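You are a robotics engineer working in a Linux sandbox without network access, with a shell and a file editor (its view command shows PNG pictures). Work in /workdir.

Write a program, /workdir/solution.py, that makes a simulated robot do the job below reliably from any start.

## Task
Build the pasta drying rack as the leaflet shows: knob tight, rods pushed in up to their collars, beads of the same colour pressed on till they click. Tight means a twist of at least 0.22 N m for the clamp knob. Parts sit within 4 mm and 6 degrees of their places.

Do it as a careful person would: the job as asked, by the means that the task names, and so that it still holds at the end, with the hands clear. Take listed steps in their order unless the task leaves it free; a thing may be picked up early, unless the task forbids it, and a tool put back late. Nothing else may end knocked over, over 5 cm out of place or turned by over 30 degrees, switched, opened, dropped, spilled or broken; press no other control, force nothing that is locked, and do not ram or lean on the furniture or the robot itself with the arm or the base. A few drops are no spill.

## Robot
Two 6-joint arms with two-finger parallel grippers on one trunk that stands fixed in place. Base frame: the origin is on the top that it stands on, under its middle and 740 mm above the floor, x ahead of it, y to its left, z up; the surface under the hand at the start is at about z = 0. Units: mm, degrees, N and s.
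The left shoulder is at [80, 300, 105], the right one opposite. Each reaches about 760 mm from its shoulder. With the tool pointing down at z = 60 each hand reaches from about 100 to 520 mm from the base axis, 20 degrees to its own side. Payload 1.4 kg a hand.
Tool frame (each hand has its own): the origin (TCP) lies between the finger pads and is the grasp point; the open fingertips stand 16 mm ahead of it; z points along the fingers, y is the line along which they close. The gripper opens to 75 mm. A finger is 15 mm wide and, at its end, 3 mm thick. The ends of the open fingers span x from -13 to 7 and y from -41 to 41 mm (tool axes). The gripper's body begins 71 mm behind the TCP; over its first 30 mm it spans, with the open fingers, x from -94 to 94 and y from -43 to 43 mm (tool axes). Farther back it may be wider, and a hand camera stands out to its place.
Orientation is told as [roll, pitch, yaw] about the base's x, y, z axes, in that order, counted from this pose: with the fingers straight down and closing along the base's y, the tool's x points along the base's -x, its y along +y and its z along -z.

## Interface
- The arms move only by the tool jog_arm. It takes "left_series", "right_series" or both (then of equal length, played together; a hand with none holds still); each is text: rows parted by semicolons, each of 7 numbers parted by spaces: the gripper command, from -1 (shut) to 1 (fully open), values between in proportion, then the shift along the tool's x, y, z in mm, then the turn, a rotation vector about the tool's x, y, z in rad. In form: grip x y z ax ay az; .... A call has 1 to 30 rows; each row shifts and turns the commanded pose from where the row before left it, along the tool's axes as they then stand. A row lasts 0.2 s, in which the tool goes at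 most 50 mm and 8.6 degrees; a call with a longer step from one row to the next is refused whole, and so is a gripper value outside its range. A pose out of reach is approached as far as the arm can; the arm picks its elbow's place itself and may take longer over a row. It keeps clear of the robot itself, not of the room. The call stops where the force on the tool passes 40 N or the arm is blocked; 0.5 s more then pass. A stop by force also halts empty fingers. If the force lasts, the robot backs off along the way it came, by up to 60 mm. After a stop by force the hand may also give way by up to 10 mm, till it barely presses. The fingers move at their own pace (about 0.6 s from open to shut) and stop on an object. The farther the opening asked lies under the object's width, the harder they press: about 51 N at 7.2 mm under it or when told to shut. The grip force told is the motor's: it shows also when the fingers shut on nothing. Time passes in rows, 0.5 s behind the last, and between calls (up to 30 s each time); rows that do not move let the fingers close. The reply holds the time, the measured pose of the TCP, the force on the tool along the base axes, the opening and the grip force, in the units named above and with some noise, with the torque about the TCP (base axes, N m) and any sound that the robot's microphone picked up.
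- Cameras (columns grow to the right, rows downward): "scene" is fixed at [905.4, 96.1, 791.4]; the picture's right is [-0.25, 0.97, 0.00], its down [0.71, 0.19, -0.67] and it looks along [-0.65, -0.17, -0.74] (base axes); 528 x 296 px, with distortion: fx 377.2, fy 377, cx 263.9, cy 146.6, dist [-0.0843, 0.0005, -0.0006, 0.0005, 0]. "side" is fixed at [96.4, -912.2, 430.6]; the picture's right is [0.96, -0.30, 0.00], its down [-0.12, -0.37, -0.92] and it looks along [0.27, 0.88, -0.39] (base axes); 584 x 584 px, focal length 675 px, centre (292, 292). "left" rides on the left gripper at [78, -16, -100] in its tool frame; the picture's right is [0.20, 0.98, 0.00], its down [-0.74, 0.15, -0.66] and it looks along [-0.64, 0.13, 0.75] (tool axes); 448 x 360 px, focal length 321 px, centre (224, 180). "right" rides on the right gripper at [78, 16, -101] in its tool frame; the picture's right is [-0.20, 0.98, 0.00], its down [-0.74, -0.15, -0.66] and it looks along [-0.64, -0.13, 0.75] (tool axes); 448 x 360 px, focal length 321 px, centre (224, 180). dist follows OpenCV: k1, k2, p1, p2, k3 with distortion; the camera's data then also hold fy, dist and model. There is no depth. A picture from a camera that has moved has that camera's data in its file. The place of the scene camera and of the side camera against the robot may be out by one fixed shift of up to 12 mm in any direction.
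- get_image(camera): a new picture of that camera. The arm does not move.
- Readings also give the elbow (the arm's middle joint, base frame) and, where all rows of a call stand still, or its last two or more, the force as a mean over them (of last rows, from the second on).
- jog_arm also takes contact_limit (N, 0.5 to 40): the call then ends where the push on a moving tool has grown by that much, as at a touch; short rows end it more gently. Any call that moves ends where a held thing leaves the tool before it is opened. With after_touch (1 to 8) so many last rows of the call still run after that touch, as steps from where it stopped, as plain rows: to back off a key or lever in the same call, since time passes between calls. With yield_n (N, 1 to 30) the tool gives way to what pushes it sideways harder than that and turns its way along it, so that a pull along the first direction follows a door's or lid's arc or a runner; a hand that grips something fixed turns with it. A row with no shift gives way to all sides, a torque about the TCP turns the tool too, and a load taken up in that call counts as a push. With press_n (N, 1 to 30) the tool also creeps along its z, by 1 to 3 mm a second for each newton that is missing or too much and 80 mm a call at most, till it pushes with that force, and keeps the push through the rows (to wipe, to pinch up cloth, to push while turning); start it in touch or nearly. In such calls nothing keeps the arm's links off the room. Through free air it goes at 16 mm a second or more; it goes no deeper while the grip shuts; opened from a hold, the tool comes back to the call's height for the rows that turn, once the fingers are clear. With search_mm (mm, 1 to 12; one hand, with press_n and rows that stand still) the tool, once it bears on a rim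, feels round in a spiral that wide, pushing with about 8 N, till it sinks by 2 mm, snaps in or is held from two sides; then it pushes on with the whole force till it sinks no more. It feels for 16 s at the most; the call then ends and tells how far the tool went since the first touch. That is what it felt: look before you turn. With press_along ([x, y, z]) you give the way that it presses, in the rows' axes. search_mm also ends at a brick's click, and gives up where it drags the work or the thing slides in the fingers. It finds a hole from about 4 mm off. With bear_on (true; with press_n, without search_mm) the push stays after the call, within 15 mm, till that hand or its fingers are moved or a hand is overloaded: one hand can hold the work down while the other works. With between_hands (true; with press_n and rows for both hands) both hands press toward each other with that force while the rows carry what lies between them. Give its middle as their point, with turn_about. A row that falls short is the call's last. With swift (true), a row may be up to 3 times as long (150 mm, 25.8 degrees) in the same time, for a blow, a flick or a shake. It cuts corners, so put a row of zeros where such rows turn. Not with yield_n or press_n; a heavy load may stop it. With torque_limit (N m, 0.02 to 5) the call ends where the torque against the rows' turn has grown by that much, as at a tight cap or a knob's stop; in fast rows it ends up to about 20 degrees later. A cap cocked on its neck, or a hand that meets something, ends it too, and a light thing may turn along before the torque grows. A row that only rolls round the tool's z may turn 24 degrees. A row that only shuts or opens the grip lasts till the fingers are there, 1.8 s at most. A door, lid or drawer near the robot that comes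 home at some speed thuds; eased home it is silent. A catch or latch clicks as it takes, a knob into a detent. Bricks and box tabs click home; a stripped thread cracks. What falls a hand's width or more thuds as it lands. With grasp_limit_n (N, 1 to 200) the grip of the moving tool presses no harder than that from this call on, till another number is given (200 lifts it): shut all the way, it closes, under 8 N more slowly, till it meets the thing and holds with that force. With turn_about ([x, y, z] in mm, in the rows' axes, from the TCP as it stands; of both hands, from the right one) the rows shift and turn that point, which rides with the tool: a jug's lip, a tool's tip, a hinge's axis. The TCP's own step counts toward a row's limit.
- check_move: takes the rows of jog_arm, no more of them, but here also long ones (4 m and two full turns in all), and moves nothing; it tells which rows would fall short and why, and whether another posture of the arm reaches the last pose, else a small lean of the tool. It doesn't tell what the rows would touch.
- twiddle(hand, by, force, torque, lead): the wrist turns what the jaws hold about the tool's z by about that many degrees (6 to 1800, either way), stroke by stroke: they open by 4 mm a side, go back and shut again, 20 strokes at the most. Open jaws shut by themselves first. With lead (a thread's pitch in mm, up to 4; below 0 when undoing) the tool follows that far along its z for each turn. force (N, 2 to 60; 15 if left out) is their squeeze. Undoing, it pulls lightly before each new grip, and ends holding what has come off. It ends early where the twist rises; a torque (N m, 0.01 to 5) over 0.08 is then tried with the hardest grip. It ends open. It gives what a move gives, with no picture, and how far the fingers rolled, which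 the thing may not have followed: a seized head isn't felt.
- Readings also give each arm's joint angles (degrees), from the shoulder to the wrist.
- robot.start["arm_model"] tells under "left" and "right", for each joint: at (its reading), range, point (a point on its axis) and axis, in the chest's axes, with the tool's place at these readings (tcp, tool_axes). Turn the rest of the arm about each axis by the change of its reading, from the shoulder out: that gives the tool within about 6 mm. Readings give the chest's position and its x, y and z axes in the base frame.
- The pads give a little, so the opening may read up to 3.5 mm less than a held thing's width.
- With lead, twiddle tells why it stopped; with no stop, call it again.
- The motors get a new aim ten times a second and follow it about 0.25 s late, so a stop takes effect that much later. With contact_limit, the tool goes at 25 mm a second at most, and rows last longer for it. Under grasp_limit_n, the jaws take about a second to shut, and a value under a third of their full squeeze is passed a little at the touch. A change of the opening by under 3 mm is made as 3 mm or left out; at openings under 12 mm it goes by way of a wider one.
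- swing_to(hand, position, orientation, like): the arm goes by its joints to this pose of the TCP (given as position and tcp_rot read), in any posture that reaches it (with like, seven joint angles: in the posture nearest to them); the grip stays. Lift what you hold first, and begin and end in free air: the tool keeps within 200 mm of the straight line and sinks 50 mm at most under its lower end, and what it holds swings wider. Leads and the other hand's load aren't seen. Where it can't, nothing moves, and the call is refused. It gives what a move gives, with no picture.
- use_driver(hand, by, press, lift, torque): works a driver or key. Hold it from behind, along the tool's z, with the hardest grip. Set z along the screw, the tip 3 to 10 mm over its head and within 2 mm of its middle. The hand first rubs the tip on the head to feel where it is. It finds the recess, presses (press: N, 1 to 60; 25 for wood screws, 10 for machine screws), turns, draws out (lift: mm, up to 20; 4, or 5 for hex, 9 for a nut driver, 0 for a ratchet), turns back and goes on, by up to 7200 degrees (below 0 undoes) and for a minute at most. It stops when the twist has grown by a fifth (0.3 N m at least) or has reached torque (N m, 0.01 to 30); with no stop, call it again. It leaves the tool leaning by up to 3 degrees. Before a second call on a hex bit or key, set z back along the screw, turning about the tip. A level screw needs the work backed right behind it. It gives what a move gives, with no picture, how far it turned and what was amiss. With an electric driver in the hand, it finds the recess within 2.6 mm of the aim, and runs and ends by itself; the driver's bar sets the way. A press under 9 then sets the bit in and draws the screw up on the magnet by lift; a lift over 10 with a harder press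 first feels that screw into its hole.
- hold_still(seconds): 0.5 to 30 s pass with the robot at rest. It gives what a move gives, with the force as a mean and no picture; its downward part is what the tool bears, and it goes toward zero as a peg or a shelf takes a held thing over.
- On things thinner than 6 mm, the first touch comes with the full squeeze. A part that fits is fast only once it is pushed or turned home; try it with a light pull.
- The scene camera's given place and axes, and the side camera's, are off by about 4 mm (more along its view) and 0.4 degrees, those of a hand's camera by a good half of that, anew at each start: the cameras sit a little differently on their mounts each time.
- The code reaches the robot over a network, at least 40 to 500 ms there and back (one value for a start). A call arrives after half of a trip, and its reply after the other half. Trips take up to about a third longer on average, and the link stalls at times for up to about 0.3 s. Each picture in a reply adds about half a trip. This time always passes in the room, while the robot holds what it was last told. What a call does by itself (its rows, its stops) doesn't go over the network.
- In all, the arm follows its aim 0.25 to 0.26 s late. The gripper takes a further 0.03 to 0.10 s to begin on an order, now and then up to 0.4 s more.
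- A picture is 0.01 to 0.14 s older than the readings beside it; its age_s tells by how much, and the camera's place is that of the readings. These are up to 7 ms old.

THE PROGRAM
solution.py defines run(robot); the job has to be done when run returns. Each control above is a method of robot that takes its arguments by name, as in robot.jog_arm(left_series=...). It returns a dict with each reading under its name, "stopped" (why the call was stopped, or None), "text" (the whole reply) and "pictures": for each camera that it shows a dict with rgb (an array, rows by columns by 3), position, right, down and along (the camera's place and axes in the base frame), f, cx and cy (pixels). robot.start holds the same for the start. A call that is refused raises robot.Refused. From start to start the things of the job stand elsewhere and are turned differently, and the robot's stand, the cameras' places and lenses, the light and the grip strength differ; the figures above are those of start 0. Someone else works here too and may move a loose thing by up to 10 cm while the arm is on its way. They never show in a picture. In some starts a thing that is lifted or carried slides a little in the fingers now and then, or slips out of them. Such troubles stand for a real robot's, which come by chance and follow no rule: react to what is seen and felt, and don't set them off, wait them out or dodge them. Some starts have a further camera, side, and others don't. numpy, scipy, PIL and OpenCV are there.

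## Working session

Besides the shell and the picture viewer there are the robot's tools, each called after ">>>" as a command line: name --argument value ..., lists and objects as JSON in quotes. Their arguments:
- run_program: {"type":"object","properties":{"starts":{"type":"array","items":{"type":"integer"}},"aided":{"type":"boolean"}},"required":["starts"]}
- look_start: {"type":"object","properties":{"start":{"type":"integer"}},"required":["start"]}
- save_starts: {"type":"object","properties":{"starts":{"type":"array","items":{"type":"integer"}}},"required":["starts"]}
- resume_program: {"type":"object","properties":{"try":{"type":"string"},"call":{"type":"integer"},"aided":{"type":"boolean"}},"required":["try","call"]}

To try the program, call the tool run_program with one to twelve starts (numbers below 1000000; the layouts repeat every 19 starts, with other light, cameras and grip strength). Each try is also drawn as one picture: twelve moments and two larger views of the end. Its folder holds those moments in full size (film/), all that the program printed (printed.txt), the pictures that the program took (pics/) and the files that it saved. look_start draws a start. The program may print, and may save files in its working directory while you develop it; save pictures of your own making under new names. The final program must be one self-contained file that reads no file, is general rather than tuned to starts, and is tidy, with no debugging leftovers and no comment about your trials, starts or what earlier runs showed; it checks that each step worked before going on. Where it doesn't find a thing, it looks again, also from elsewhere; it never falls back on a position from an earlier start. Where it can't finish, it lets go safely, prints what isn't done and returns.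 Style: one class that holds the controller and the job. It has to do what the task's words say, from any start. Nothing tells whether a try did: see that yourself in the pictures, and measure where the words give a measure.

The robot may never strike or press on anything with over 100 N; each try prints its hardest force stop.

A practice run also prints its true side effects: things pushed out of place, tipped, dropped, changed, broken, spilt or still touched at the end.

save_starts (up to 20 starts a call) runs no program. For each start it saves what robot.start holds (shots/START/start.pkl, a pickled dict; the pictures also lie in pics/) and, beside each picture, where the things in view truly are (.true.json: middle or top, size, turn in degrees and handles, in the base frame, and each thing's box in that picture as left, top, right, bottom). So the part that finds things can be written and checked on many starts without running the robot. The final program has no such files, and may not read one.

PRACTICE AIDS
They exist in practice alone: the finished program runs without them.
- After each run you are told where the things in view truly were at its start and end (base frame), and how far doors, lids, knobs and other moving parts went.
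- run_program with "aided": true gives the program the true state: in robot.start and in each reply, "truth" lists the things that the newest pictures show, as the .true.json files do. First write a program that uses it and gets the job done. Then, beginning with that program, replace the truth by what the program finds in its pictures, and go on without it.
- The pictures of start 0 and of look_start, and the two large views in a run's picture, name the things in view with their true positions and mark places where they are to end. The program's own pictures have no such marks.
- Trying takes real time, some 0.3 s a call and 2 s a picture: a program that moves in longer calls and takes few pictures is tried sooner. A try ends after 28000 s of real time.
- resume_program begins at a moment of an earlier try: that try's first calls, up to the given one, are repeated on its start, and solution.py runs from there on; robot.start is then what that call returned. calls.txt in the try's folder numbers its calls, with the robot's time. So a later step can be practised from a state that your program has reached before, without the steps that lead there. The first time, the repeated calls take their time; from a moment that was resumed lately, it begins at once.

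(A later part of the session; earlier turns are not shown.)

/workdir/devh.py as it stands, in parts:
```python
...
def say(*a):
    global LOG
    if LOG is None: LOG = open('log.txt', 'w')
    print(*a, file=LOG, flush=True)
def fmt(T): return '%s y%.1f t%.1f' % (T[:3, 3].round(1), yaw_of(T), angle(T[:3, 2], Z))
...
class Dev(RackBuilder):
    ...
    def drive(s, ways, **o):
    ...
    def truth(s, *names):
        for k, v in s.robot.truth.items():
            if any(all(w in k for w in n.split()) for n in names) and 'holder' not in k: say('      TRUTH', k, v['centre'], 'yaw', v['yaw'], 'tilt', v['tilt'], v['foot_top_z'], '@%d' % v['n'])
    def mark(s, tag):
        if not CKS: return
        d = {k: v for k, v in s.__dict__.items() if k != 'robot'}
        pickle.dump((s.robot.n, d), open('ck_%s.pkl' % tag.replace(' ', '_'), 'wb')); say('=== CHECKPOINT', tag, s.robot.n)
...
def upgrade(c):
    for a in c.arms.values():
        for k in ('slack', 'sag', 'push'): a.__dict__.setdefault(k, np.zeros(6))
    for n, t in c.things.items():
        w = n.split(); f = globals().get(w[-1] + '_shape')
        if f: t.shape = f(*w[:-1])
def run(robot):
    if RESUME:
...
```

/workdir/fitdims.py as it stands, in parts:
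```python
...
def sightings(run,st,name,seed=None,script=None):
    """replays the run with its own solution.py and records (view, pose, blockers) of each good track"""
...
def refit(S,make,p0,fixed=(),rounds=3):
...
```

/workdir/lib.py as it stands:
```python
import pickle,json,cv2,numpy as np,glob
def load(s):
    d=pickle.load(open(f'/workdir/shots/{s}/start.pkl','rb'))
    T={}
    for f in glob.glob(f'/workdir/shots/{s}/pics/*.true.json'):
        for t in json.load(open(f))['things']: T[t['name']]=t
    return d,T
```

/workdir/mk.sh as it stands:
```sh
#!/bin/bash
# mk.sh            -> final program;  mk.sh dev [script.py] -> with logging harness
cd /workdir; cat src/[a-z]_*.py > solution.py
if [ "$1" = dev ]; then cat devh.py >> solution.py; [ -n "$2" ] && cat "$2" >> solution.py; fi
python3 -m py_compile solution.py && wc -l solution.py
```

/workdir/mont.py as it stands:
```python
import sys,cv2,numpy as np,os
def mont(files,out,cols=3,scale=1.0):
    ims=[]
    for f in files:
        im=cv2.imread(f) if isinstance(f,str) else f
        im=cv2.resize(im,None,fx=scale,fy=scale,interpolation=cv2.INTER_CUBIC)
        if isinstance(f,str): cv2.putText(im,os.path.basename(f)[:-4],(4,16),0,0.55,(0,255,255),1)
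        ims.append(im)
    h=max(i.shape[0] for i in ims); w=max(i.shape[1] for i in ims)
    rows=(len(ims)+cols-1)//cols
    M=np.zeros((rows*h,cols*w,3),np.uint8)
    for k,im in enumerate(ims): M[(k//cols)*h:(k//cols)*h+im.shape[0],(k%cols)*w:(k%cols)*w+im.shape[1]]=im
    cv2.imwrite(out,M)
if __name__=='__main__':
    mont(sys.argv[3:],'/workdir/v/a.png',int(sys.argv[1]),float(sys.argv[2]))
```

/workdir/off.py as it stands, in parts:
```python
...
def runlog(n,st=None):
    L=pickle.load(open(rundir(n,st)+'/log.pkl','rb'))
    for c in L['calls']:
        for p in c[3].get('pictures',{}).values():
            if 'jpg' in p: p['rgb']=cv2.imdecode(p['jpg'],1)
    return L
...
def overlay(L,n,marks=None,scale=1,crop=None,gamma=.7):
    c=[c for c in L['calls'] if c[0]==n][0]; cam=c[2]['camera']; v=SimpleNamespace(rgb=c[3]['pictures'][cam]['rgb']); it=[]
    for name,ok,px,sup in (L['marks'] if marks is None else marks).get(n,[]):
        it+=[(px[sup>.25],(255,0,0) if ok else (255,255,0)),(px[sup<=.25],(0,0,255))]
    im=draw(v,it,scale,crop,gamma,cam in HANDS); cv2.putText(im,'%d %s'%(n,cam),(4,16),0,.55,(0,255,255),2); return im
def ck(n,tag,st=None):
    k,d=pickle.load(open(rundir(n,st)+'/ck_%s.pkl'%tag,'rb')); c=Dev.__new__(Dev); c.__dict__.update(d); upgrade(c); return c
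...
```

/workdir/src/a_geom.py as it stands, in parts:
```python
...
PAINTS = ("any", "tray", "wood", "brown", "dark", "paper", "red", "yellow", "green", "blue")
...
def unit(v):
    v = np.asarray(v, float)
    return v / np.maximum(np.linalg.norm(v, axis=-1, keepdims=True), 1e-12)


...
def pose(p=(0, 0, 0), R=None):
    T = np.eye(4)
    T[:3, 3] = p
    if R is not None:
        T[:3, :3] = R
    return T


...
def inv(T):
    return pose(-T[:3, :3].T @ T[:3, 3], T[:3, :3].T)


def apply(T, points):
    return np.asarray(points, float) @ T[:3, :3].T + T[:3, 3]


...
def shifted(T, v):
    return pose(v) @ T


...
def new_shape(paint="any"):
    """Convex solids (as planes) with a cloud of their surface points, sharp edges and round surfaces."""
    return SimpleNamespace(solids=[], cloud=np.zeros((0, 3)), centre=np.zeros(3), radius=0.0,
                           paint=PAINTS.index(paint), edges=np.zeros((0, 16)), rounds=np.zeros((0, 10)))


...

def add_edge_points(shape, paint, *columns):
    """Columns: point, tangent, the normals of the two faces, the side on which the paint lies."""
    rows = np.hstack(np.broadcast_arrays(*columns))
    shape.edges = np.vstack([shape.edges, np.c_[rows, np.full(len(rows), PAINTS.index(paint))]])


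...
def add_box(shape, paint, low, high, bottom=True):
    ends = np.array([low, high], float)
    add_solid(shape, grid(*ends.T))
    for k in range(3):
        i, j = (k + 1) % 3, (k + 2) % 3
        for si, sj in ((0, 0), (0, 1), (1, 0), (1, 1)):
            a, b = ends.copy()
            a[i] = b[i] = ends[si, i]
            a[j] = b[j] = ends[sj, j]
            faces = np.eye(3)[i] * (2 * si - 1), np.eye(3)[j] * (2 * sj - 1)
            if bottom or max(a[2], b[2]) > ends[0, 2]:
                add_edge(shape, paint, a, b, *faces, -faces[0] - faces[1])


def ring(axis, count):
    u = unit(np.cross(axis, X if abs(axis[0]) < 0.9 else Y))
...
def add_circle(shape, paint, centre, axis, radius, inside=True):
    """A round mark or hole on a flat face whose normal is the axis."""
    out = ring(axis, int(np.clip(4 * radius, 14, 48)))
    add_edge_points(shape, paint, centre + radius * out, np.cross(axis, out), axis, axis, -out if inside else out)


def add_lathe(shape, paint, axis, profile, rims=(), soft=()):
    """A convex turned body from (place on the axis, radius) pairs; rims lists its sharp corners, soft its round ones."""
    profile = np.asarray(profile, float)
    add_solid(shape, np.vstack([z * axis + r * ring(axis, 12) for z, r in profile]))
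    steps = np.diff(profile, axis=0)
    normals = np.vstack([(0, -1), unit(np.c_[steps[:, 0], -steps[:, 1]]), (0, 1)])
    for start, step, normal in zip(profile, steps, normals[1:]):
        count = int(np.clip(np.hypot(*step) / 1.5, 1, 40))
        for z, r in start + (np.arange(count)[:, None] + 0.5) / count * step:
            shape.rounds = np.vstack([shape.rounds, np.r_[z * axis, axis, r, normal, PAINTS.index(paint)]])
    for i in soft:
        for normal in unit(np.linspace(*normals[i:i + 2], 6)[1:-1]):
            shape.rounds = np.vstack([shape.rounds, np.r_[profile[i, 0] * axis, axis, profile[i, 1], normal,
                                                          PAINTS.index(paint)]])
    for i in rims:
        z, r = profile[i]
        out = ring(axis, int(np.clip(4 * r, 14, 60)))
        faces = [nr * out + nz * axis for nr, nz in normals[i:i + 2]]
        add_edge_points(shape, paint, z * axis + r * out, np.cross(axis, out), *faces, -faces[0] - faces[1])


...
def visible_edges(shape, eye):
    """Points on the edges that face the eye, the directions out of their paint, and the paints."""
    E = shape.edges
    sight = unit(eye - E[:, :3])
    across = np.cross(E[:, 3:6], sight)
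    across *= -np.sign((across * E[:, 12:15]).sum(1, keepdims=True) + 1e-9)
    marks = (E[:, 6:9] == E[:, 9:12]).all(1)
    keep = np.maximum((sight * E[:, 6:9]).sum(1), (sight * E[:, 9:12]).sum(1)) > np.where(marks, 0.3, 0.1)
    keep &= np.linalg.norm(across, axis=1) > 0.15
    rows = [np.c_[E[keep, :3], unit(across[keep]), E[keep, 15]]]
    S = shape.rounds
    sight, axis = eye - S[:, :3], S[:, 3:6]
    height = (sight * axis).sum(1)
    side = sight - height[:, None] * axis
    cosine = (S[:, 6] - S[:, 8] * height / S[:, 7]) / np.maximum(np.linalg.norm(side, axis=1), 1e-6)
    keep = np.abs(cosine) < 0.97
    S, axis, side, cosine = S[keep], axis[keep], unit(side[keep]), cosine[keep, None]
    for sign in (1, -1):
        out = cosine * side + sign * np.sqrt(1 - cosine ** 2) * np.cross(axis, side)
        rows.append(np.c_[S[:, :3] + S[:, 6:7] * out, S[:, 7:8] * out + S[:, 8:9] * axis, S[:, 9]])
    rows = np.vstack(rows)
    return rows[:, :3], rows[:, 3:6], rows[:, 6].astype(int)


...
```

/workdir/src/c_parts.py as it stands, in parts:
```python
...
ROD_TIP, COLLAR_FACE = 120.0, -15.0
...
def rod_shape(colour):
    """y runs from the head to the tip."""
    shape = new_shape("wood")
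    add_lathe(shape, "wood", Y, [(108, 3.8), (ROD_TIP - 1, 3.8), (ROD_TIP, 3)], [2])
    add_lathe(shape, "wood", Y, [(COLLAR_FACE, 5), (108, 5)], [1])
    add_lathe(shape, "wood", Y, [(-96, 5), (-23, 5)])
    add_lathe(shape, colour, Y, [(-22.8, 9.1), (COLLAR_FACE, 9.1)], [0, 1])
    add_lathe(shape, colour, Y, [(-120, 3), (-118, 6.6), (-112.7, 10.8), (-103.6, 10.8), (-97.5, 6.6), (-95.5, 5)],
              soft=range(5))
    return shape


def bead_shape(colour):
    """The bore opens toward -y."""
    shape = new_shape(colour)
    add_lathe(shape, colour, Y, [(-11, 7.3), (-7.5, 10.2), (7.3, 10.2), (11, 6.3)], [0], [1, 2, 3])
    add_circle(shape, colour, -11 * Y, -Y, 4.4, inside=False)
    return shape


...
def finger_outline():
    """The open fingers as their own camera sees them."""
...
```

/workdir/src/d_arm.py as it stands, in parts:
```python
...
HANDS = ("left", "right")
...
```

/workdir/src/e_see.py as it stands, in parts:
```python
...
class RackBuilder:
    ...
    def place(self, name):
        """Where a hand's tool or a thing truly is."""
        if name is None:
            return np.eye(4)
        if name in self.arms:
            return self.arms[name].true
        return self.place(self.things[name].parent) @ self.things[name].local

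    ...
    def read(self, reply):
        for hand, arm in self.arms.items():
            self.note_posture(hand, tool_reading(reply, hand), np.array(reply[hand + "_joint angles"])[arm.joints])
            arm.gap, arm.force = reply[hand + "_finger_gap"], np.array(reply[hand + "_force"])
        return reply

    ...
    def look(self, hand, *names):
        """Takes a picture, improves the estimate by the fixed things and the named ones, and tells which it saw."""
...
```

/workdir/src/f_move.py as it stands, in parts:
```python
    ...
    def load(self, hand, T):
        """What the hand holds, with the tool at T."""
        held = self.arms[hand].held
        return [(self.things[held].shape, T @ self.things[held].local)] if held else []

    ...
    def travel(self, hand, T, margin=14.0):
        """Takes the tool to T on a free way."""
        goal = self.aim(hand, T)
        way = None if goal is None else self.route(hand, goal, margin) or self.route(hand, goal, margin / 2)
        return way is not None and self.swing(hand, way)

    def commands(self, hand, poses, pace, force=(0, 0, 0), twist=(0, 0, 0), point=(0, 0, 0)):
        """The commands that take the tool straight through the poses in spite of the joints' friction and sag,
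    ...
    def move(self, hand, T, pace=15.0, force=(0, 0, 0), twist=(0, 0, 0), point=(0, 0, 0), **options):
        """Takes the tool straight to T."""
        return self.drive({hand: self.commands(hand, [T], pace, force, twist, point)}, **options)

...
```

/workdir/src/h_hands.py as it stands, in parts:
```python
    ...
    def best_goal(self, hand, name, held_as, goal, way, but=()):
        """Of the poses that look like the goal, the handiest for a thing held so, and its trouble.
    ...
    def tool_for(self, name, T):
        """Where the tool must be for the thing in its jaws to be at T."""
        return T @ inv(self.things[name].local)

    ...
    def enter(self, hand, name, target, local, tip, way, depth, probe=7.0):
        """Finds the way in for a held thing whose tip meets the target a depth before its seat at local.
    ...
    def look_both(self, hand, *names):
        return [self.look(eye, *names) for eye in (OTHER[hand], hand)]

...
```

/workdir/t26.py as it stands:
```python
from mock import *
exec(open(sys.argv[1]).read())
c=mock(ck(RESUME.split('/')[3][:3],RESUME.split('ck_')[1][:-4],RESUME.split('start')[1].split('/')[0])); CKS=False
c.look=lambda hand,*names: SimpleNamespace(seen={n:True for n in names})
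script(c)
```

View /workdir/v/a.png

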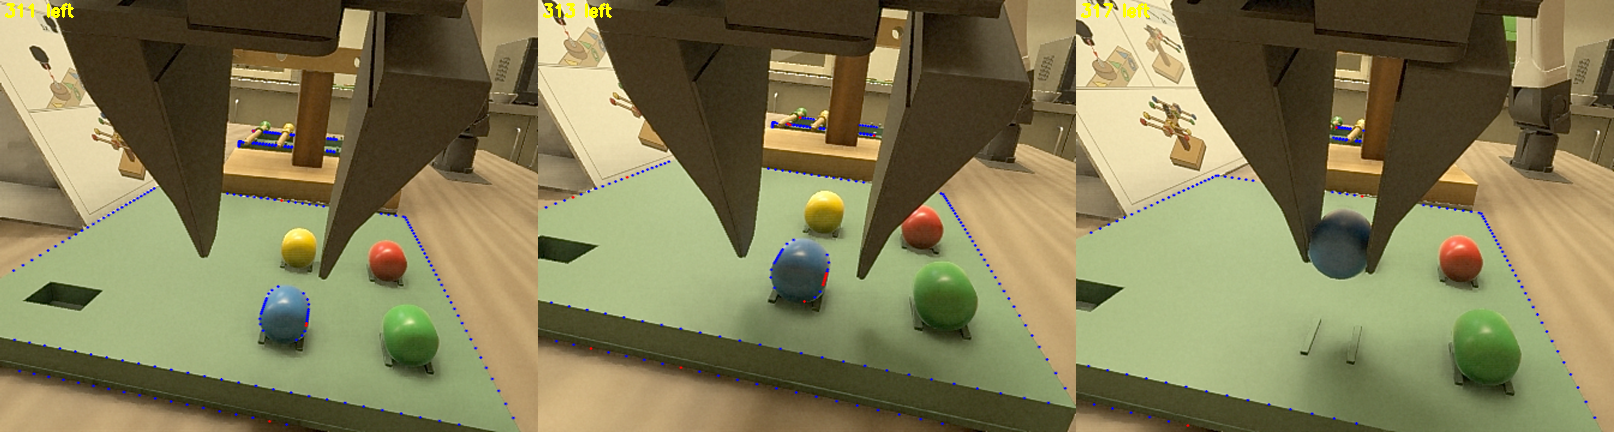

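```bash
cd /workdir && python3 - <<'EOF'
s=open('src/a_geom.py').read()
s=s.replace('''edges=np.zeros((0, 16))''','''edges=np.zeros((0, 17))''')
s=s.replace('''def add_edge_points(shape, paint, *columns):
    """Columns: point, tangent, the normals of the two faces, the side on which the paint lies."""
    rows = np.hstack(np.broadcast_arrays(*columns))
    shape.edges = np.vstack([shape.edges, np.c_[rows, np.full(len(rows), PAINTS.index(paint))]])
''','''def add_edge_points(shape, paint, *columns, soft=False):
    """Columns: point, tangent, the normals of the two faces, the side on which the paint lies.

    A soft edge shows only where it is the silhouette."""
    rows = np.hstack(np.broadcast_arrays(*columns))
    shape.edges = np.vstack([shape.edges, np.c_[rows, np.tile((PAINTS.index(paint), soft), (len(rows), 1))]])
''')
s=s.replace('''    for i in soft:
        for normal in unit(np.linspace(*normals[i:i + 2], 6)[1:-1]):
            shape.rounds = np.vstack([shape.rounds, np.r_[profile[i, 0] * axis, axis, profile[i, 1], normal,
                                                          PAINTS.index(paint)]])
    for i in rims:
''','''    for i in (*rims, *soft):
''')
s=s.replace('''*faces, -faces[0] - faces[1])


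def grid''','''*faces, -faces[0] - faces[1],
                        soft=i in soft)


def grid''')
s=s.replace('''    keep = np.maximum((sight * E[:, 6:9]).sum(1), (sight * E[:, 9:12]).sum(1)) > np.where(marks, 0.3, 0.1)
''','''    facing = np.array([(sight * E[:, 6:9]).sum(1), (sight * E[:, 9:12]).sum(1)])
    keep = np.where(E[:, 16], facing.prod(0) < 0, facing.max(0) > np.where(marks, 0.3, 0.1))
''')
open('src/a_geom.py','w').write(s)
EOF
cat fitdims.py t28.py; cat > t30.py <<'EOF'
from off import *
ims=[]
L=runlog(28,5)
for n,crop in ((313,(230,135,110,110)),(313,(110,115,110,110)),(317,(228,157,110,110))):
    ims.append(overlay(L,n,{},4,crop,.6))
L=runlog(26,5)
ims.append(overlay(L,280,{},4,(175,50,110,110),.6))
L=runlog(12,5)
for n,m in L['marks'].items():
    for name,ok,px,sup in m:
        if name=='green bead': ims.append(overlay(L,n,{},8,(*px.mean(0),55,55),.6))
mont(ims[:8],'v/a.png',4)
EOF
python3 t30.py
```

```text
# generic refit of a shape's dimensions from recorded sightings
from off import *
from scipy.optimize import least_squares
def sightings(run,st,name,seed=None,script=None):
    """replays the run with its own solution.py and records (view, pose, blockers) of each good track"""
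    src=open(rundir(run,st)+'/solution.py').read(); g={'__name__':'x'}; exec(src,g); g['LOG']=open(os.devnull,'w'); g['CKS']=False
    L=runlog(run,st); out=[]; old=g['Dev'].track
    def track(s,view,n,*a,**k):
        r=old(s,view,n,*a,**k)
        if r and n.split()[-1]==name and view.hand:
            import copy; out.append((copy.copy(view),s.place(n),s.blockers(view,n),n))
        return r
    g['Dev'].track=track; g['Dev'].dump=lambda s:None; g['run'](Replay(L)); return out
def refit(S,make,p0,fixed=(),rounds=3):
    p=dict(p0); keys=[k for k in p if k not in fixed]; poses=[s[1] for s in S]
    for it in range(rounds):
        H=np.zeros((len(keys),)*2); b=np.zeros(len(keys)); ms=[]
        shapes={}
        for i,(v,T,bl,n) in enumerate(S):
            if n not in shapes: shapes[n]=(make(n,**p),[make(n,**{**p,k:p[k]+.02}) for k in keys])
            sh,alts=shapes[n]
            f=fit_edges(v,sh,poses[i],poses[i],doubt(3,2),bl,4)
            if f is None or f.count<40: continue
            poses[i]=T=f.T; e=outline(v,sh,T,bl); w,st,pl=edge_profiles(v,e,3); vo=w/(1+(pl/1.5)**2)**2; j=vo.argmax(1); r=np.arange(len(j)); wt=vo[r,j]; y=pl[r,j]
            A=edge_slopes(v,T,e); eye=apply(inv(T),v.T[:3,3]); B=[]
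            for a in alts:
                P=visible_edges(a,eye)[0]; d=np.linalg.norm(P[None]-e.points[:,None],axis=2); k=d.argmin(1); good=d.min(1)<.1
                B.append(good*((project(v,apply(T,P[k]))-e.pixels)*e.normals).sum(1)/.02)
            B=np.array(B).T; N=np.linalg.inv(A.T@(A*wt[:,None])+np.linalg.inv(doubt(3,2))); AB=A.T@(B*wt[:,None])
            H+=B.T@(B*wt[:,None])-AB.T@N@AB; b+=B.T@(wt*y)-AB.T@N@A.T@(wt*y); ms.append(f.match)
        d=np.linalg.solve(H+np.eye(len(keys))*.5,b); sd=np.sqrt(np.diag(np.linalg.inv(H+np.eye(len(keys))*.5)))
        for k,x in zip(keys,d): p[k]+=x
        print(len(ms),round(np.mean(ms),3),{k:round(float(p[k]),2) for k in keys})
    print(sd)
from fitdims import *
S=sightings(10,5,'post')
import __main__
S+=sightings(12,5,'post'); print(len(S),[(s[0].n,round(np.linalg.norm(s[0].T[:3,3]-s[1][:3,3]))) for s in S])
def make(n,fx,fy,fh,bx,by,bh,tx,ty,th,r,top):
    shape = new_shape("brown")
    add_box(shape, "brown", (-fx, -fy, 0), (fx, fy, fh))
    add_box(shape, "brown", (-bx, -by, fh), (bx, by, bh))
    add_box(shape, "brown", (-tx, -ty, bh), (tx, ty, th), bottom=False)
    add_lathe(shape, "any", Z, [(th, r), (top - 1, r), (top, r-.8)], [2])
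    return shape
refit(S,make,dict(fx=13.7,fy=8.7,fh=22,bx=17.5,by=12.7,bh=132,tx=12.7,ty=7.8,th=156,r=3.8,top=183),fixed=['fh'],rounds=5)
```

View /workdir/v/a.png

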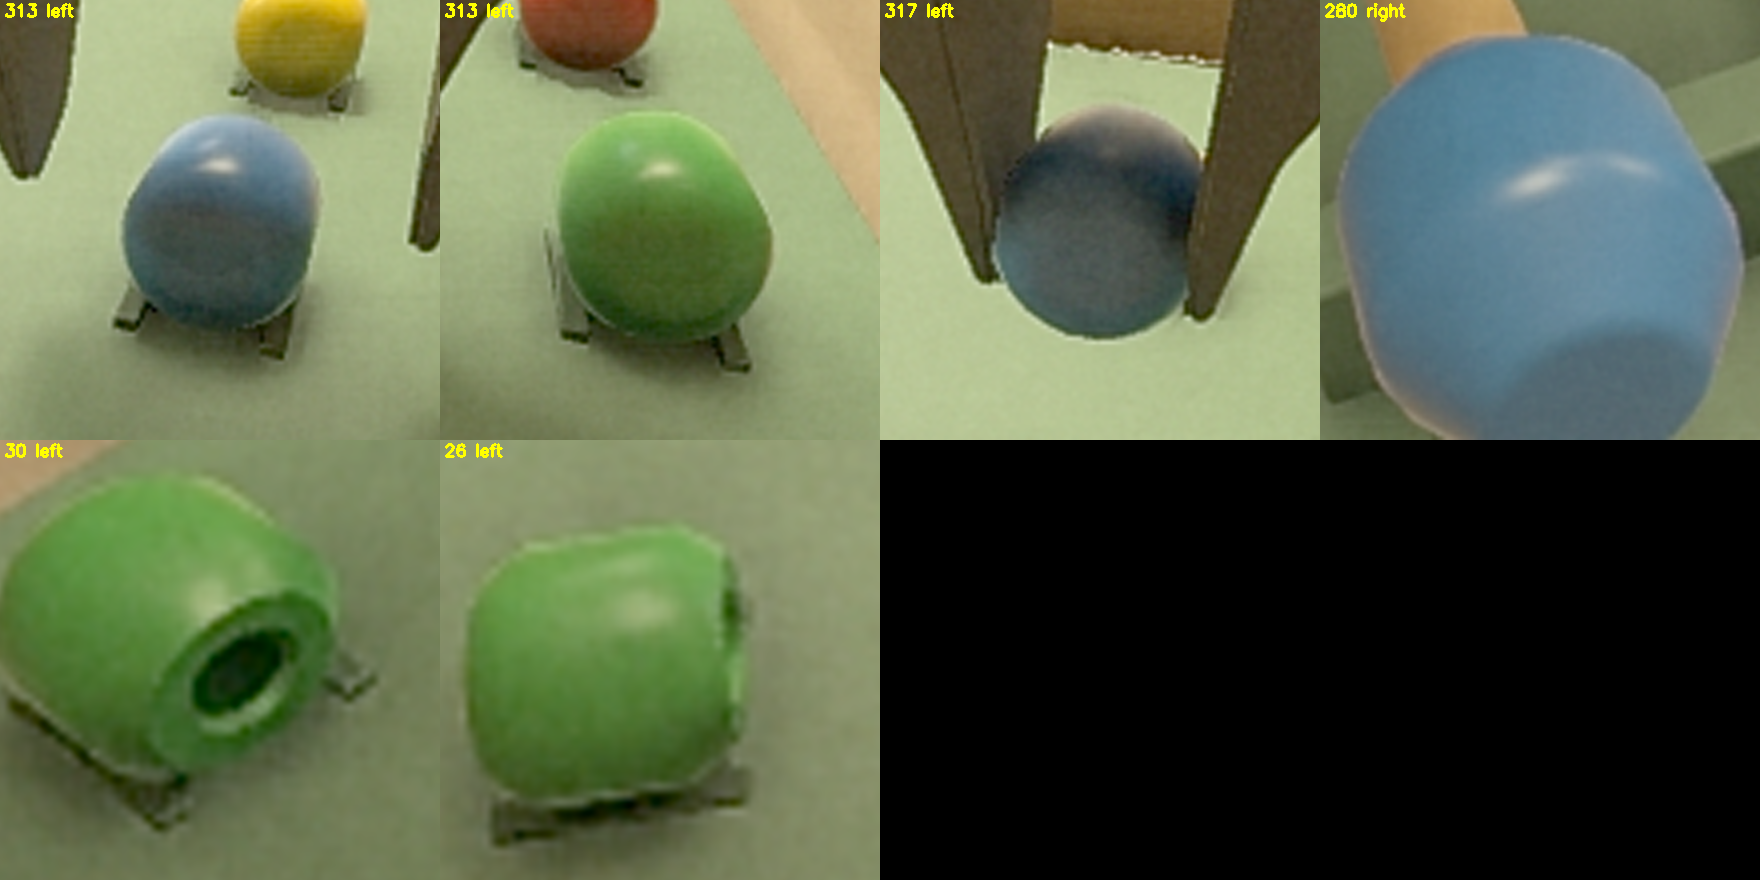

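```bash
cd /workdir && cat > t31.py <<'EOF'
from fitdims import *
import copy
S=sightings(12,5,'bead')+sightings(9,23,'bead')+sightings(9,28,'bead')+sightings(9,0,'bead')
c=ck(28,'bead_up',5)
for v,T,bl,n in sightings(28,5,'bead'):
    S.append((v,T,bl,n))
    for k in ('red','green','yellow'): S+=[(v,c.place(k+' bead'),[],k+' bead')]*2
print(len(S))
def make(n,a,ra,b,r,cc,rc,d,bore):
    colour=n.split()[0]; shape = new_shape(colour)
    add_lathe(shape, colour, Y, [(a, ra), (b, r), (cc, r), (d, rc)], [0], [1, 2, 3])
    add_circle(shape, colour, a * Y, -Y, bore, inside=False)
    return shape
refit(S,make,dict(a=-11,ra=7.3,b=-7.5,r=10.2,cc=7.3,rc=6.3,d=11,bore=4.4),fixed=['a'],rounds=4)
S=sightings(12,5,'rod')+sightings(9,23,'rod')+sightings(26,5,'rod')+sightings(27,5,'rod')
def make(n,rt,ts,r,rc,cb,he,hr0,h1,hr,h2,h3,hr3):
    colour=n.split()[0]; shape = new_shape("wood")
    add_lathe(shape, "wood", Y, [(ts, rt), (ROD_TIP - 1, rt), (ROD_TIP, rt-.8)], [2])
    add_lathe(shape, "wood", Y, [(COLLAR_FACE, r), (ts, r)], [1])
    add_lathe(shape, "wood", Y, [(h3, r), (cb, r)])
    add_lathe(shape, colour, Y, [(cb, rc), (COLLAR_FACE, rc)], [0, 1])
    add_lathe(shape, colour, Y, [(he, hr0), (h1, hr), (h2, hr), (h3, hr3)],soft=range(4))
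    return shape
print(len(S))
refit(S,make,dict(rt=3.8,ts=108,r=5,rc=9.1,cb=-22.8,he=-119.5,hr0=6,h1=-112.7,hr=10.8,h2=-103.6,h3=-96.5,hr3=6),rounds=4)
EOF
python3 t31.py 2>&1 | tail -20
```

```text
51 0.756 {'ra': 7.64, 'b': -7.06, 'r': 10.64, 'cc': 6.49, 'rc': 7.17, 'd': 10.41, 'bore': 4.39}
51 0.78 {'ra': 7.69, 'b': -6.96, 'r': 10.73, 'cc': 6.25, 'rc': 7.4, 'd': 10.27, 'bore': 4.49}
51 0.793 {'ra': 7.72, 'b': -6.92, 'r': 10.78, 'cc': 6.07, 'rc': 7.48, 'd': 10.19, 'bore': 4.97}
[0.07 0.12 0.03 0.12 0.14 0.11 0.27]
Traceback (most recent call last):
  File "<string>", line 1453, in run
  File "<string>", line 1486, in script
  File "<string>", line 1463, in mount
TypeError: 'NoneType' object is not subscriptable

calls 65 pics 28 cpu 142
calls 30 pics 14 cpu 165
calls 284 pics 7 cpu 167
calls 307 pics 8 cpu 169
37
37 0.814 {'rt': 3.72, 'ts': 107.8, 'r': 4.97, 'rc': 9.04, 'cb': -22.94, 'he': -118.95, 'hr0': 6.25, 'h1': -113.05, 'hr': 10.71, 'h2': -103.63, 'h3': -97.66, 'hr3': 6.31}
37 0.837 {'rt': 3.7, 'ts': 107.66, 'r': 4.96, 'rc': 9.02, 'cb': -22.99, 'he': -118.76, 'hr0': 6.33, 'h1': -113.07, 'hr': 10.67, 'h2': -103.56, 'h3': -97.74, 'hr3': 6.15}
37 0.84 {'rt': 3.7, 'ts': 107.58, 'r': 4.96, 'rc': 9.01, 'cb': -23.0, 'he': -118.69, 'hr0': 6.26, 'h1': -113.07, 'hr': 10.64, 'h2': -103.53, 'h3': -97.74, 'hr3': 6.06}
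37 0.842 {'rt': 3.7, 'ts': 107.55, 'r': 4.96, 'rc': 9.0, 'cb': -23.01, 'he': -118.64, 'hr0': 6.26, 'h1': -113.07, 'hr': 10.62, 'h2': -103.5, 'h3': -97.73, 'hr3': 6.02}
[0.05 0.12 0.01 0.04 0.08 0.25 0.14 0.23 0.04 0.22 0.21 0.14]
```

```bash
cd /workdir && python3 - <<'EOF'
from off import *
L=runlog(28,5)
tr=L['calls'][-1][3]['truth']
for t in (tr['things'] if isinstance(tr,dict) else tr):
    if 'bead' in t['name'] or 'blue' in t['name']: print(t)
import json,glob
for s in range(19):
    f=glob.glob('shots/%d/pics/*scene*.true.json'%s)[0]; d=json.load(open(f)); d=d['things'] if isinstance(d,dict) else d
    print(s,[(t['name'][:3],t['yaw'],t['tilt']) for t in d if 'bead' in t['name'] or 'parts' in t['name']])
EOF
```

```text
{'name': 'blue drying rod', 'centre': [400.0, -26.0, 151.0], 'size': [22.0, 22.0, 240.0], 'yaw': 180.0, 'tilt': 91, 'foot_top_z': [135.0, 166.0]}
{'name': 'red end bead', 'centre': [248.0, 202.0, 26.0], 'size': [20.0, 20.0, 22.0], 'yaw': 159.0, 'tilt': 90, 'foot_top_z': [16.0, 36.0]}
{'name': 'yellow end bead', 'centre': [303.0, 202.0, 26.0], 'size': [20.0, 20.0, 22.0], 'yaw': 159.0, 'tilt': 90, 'foot_top_z': [16.0, 36.0]}
{'name': 'green end bead', 'centre': [248.0, 277.0, 26.0], 'size': [20.0, 20.0, 22.0], 'yaw': 159.0, 'tilt': 90, 'foot_top_z': [16.0, 36.0]}
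{'name': 'blue end bead', 'centre': [304.0, 275.0, 56.0], 'size': [20.0, 20.0, 22.0], 'yaw': 115.0, 'tilt': 90, 'foot_top_z': [46.0, 66.0]}
0 [('red', 160.0, 90), ('yel', 160.0, 90), ('gre', 160.0, 90), ('blu', 160.0, 90), ('pas', -90.0, 0)]
1 [('red', 159.0, 90), ('yel', 159.0, 90), ('gre', 159.0, 90), ('blu', 159.0, 90), ('pas', -90.0, 0)]
2 [('red', 158.0, 90), ('yel', 158.0, 90), ('gre', 158.0, 90), ('blu', 158.0, 90), ('pas', -91.0, 0)]
3 [('red', 160.0, 90), ('yel', 160.0, 90), ('gre', 160.0, 90), ('blu', 160.0, 90), ('pas', -90.0, 0)]
4 [('red', 160.0, 90), ('yel', 160.0, 90), ('gre', 160.0, 90), ('blu', 160.0, 90), ('pas', -90.0, 0)]
5 [('red', 159.0, 90), ('yel', 159.0, 90), ('gre', 159.0, 90), ('blu', 159.0, 90), ('pas', -90.0, 0)]
6 [('red', 164.0, 90), ('yel', 164.0, 90), ('gre', 164.0, 90), ('blu', 164.0, 90), ('pas', -86.0, 0)]
7 [('red', 161.0, 90), ('yel', 161.0, 90), ('gre', 161.0, 90), ('blu', 161.0, 90), ('pas', -89.0, 0)]
8 [('red', 157.0, 90), ('yel', 157.0, 90), ('gre', 157.0, 90), ('blu', 157.0, 90), ('pas', -92.0, 0)]
9 [('red', 157.0, 90), ('yel', 157.0, 90), ('gre', 157.0, 90), ('blu', 157.0, 90), ('pas', -92.0, 0)]
10 [('red', 163.0, 90), ('yel', 163.0, 90), ('gre', 163.0, 90), ('blu', 163.0, 90), ('pas', -87.0, 0)]
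11 [('red', 159.0, 90), ('yel', 159.0, 90), ('gre', 159.0, 90), ('blu', 159.0, 90), ('pas', -90.0, 0)]
12 [('red', 160.0, 90), ('yel', 160.0, 90), ('gre', 160.0, 90), ('blu', 160.0, 90), ('pas', -90.0, 0)]
13 [('red', 162.0, 90), ('yel', 162.0, 90), ('gre', 162.0, 90), ('blu', 162.0, 90), ('pas', -88.0, 0)]
14 [('red', 154.0, 90), ('yel', 154.0, 90), ('gre', 154.0, 90), ('blu', 154.0, 90), ('pas', -96.0, 0)]
15 [('red', 160.0, 90), ('yel', 160.0, 90), ('gre', 160.0, 90), ('blu', 160.0, 90), ('pas', -90.0, 0)]
16 [('red', 155.0, 90), ('yel', 155.0, 90), ('gre', 155.0, 90), ('blu', 155.0, 90), ('pas', -95.0, 0)]
17 [('red', 160.0, 90), ('yel', 160.0, 90), ('gre', 160.0, 90), ('blu', 160.0, 90), ('pas', -90.0, 0)]
18 [('red', 163.0, 90), ('yel', 163.0, 90), ('gre', 163.0, 90), ('blu', 163.0, 90), ('pas', -87.0, 0)]
```

```bash
cd /workdir && python3 - <<'EOF'
s=open('src/c_parts.py').read()
s=s.replace('''    add_lathe(shape, "wood", Y, [(108, 3.8), (ROD_TIP - 1, 3.8), (ROD_TIP, 3)], [2])
    add_lathe(shape, "wood", Y, [(COLLAR_FACE, 5), (108, 5)], [1])
    add_lathe(shape, "wood", Y, [(-96, 5), (-23, 5)])
    add_lathe(shape, colour, Y, [(-22.8, 9.1), (COLLAR_FACE, 9.1)], [0, 1])
    add_lathe(shape, colour, Y, [(-120, 3), (-118, 6.6), (-112.7, 10.8), (-103.6, 10.8), (-97.5, 6.6), (-95.5, 5)],
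              soft=range(5))
''','''    add_lathe(shape, "wood", Y, [(107.6, 3.7), (ROD_TIP - 1, 3.7), (ROD_TIP, 2.9)], [2])
    add_lathe(shape, "wood", Y, [(COLLAR_FACE, 5), (107.6, 5)], [1])
    add_lathe(shape, "wood", Y, [(-97.7, 5), (-23, 5)])
    add_lathe(shape, colour, Y, [(-23, 9), (COLLAR_FACE, 9)], [0, 1])
    add_lathe(shape, colour, Y, [(-118.7, 6.3), (-113.1, 10.65), (-103.5, 10.65), (-97.7, 6)], soft=range(4))
''')
s=s.replace('''[(-11, 7.3), (-7.5, 10.2), (7.3, 10.2), (11, 6.3)], [0], [1, 2, 3])
    add_circle(shape, colour, -11 * Y, -Y, 4.4, inside=False)''','''[(-10.8, 7.7), (-6.7, 10.7), (6.3, 10.7), (10.5, 7.4)], [0], [1, 2, 3])
    add_circle(shape, colour, -10.8 * Y, -Y, 4.5, inside=False)''')
open('src/c_parts.py','w').write(s)
s=open('devh.py').read()
s=s.replace("        if f: t.shape = f(*w[:-1])","        if f: t.shape = f(*w[:-1])\n        elif w[-1] == 'fingers': t.shape = finger_outline()")
open('devh.py','w').write(s)
EOF
cat > ex18.py <<'EOF'
RESUME='/workdir/runs/028_start5/ck_bead_up.pkl'
def script(c):
    rod='blue rod'; name='blue bead'; hand='left'
    seat=pose((0,119,0)); R=c.place(rod)
    way=[d*R[:3,1] for d in (0,45)]
    c.look(hand,name); say(fmt(c.things[name].local))
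    cost,goal=c.best_goal(hand,name,c.things[name].local,R@seat,way,['beam',rod]); local=inv(R)@goal; say('cost',cost,fmt(local))
    assert c.travel(hand,c.tool_for(name,R@shifted(local,47*Y)))
    c.look_both(hand,'beam',rod,name); c.truth(name,rod); say('rel',fmt(inv(c.place(rod))@c.place(name)))
    c.move(hand,c.tool_for(name,c.place(rod)@shifted(local,22*Y)),6)
    c.look_both(hand,'beam',rod,name); c.truth(name,rod); say('rel',fmt(inv(c.place(rod))@c.place(name)))
    c.mark('bead_over')
    def rel(): say('REL',fmt(inv(c.place(rod))@c.place(name))); c.truth(name,rod,'beam')
    ok=c.enter(hand,name,rod,local,(0,-11,0),-Y,12,8); say('entered',ok); rel(); c.mark('bead_on')
    way=c.place(rod)[:3,1]; T={h:c.place(h) for h in HANDS}
    P={'left':apply(c.things[name].local,(0,0,0)),'right':(0,0,0)}
    for F in (2,4,6,8,10,13,16,20):
        c.drive({h:c.commands(h,[T[h]],5,s*F*way,point=P[h]) for h,s in (('left',-1),('right',1))}); say('F',F); rel()
    c.drive({h:c.commands(h,[T[h]],5) for h in HANDS}); rel(); c.look_both(hand,'beam',rod,name); c.mark('pressed')
EOF
./mk.sh dev ex18.py; python3 t26.py ex18.py | cut -c1-150 | tail -8
```

```text
1548 solution.py
REL [  8.9 -28.5   1.1] y-15.8 t40.0
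#14 t67 l 34r  d[ -1.  -18.2  11.1] at[396.5  13.2 197.4] dq[0. 0. 0. 0. 0. 0.] F[0. 0. 0.] M[0, 0, 0] g20.5 
#14 t67 r 34r  d[-6.9 21.2  7.1] at[389.6  20.2 176. ] dq[0. 0. 0. 0. 0. 0.] F[0. 0. 0.] M[0, 0, 0] g10.0 
F 20
REL [  9.5 -65.   17.2] y-19.9 t48.1
#16 t86 l 44r  d[ -9.1  91.3 -44. ] at[387.3 104.5 153.4] dq[0. 0. 0. 0. 0. 0.] F[0. 0. 0.] M[0, 0, 0] g20.5 
#16 t86 r 42r  d[  16.8 -101.5  -26.4] at[406.3 -81.3 149.6] dq[0. 0. 0. 0. 0. 0.] F[0. 0. 0.] M[0, 0, 0] g10.0 
REL [ -0.5 127.6  -0.2] y1.1 t20.4
```

>>> resume_program --try "028_start5" --call 317 --aided true

```text
start 5: the program ran to its end; ended at 674 s after 24 calls; force stops 0; side effects: pr rod blue is still touched; pr bead blue is still touched; picture: runs/029_start5/film.png
truly, at the start (base frame, mm): pasta rack base middle [312.0, -37.0, 15.0], turned -83.0 degrees; pasta rack post middle [413.0, 276.0, 95.0], turned -90.0 degrees; pasta rack beam middle [332.0, 112.0, 29.0], turned -90.0 degrees; clamp disc middle [358.0, 276.0, 22.0], turned -90.0 degrees; red drying rod middle [316.0, -284.0, 29.0], turned 2.0 degrees; yellow drying rod middle [366.0, -283.0, 29.0], turned 2.0 degrees; green drying rod middle [416.0, -281.0, 29.0], turned 2.0 degrees; blue drying rod middle [266.0, -286.0, 29.0], turned 2.0 degrees; clamp knob middle [349.0, 204.0, 31.0], turned -55.0 degrees; red end bead middle [248.0, 202.0, 26.0], turned 159.0 degrees; yellow end bead middle [303.0, 202.0, 26.0], turned 159.0 degrees; green end bead middle [248.0, 277.0, 26.0], turned 159.0 degrees; blue end bead middle [303.0, 277.0, 26.0], turned 159.0 degrees; rod holder middle [340.0, -284.0, 15.0], turned -88.0 degrees; pasta rack parts holder middle [332.0, 192.0, 9.0], turned -90.0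 degrees; pasta drying rack leaflet middle [565.0, -40.0, 133.0], turned -90.0 degrees
truly, at the end (base frame, mm): pasta rack base middle [313.0, -37.0, 15.0], turned -83.0 degrees; pasta rack post middle [312.0, -35.0, 99.0], turned -83.0 degrees; pasta rack beam middle [312.0, -33.0, 151.0], turned -84.0 degrees; clamp disc middle [312.0, -34.0, 170.0], turned -149.0 degrees; red drying rod middle [316.0, -284.0, 29.0], turned 2.0 degrees; yellow drying rod middle [366.0, -283.0, 29.0], turned 2.0 degrees; green drying rod middle [416.0, -281.0, 29.0], turned 2.0 degrees; blue drying rod middle [400.0, -24.0, 151.0], turned -179.0 degrees; clamp knob middle [312.0, -33.0, 191.0], turned -132.0 degrees; red end bead middle [248.0, 202.0, 26.0], turned 159.0 degrees; yellow end bead middle [303.0, 202.0, 26.0], turned 159.0 degrees; green end bead middle [248.0, 277.0, 26.0], turned 159.0 degrees; blue end bead middle [387.0, 94.0, 149.0], turned 97.0 degrees; pasta drying rack leaflet middle [565.0, -40.0, 133.0], turned -90.0 degrees; pasta rack parts holder middle [332.0, 192.0, 9.0], turned -90.0 degrees; rod holder middle [341.0, -284.0, 15.0], turned -88.0 degrees
calls 341 pics 9 cpu 2
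```

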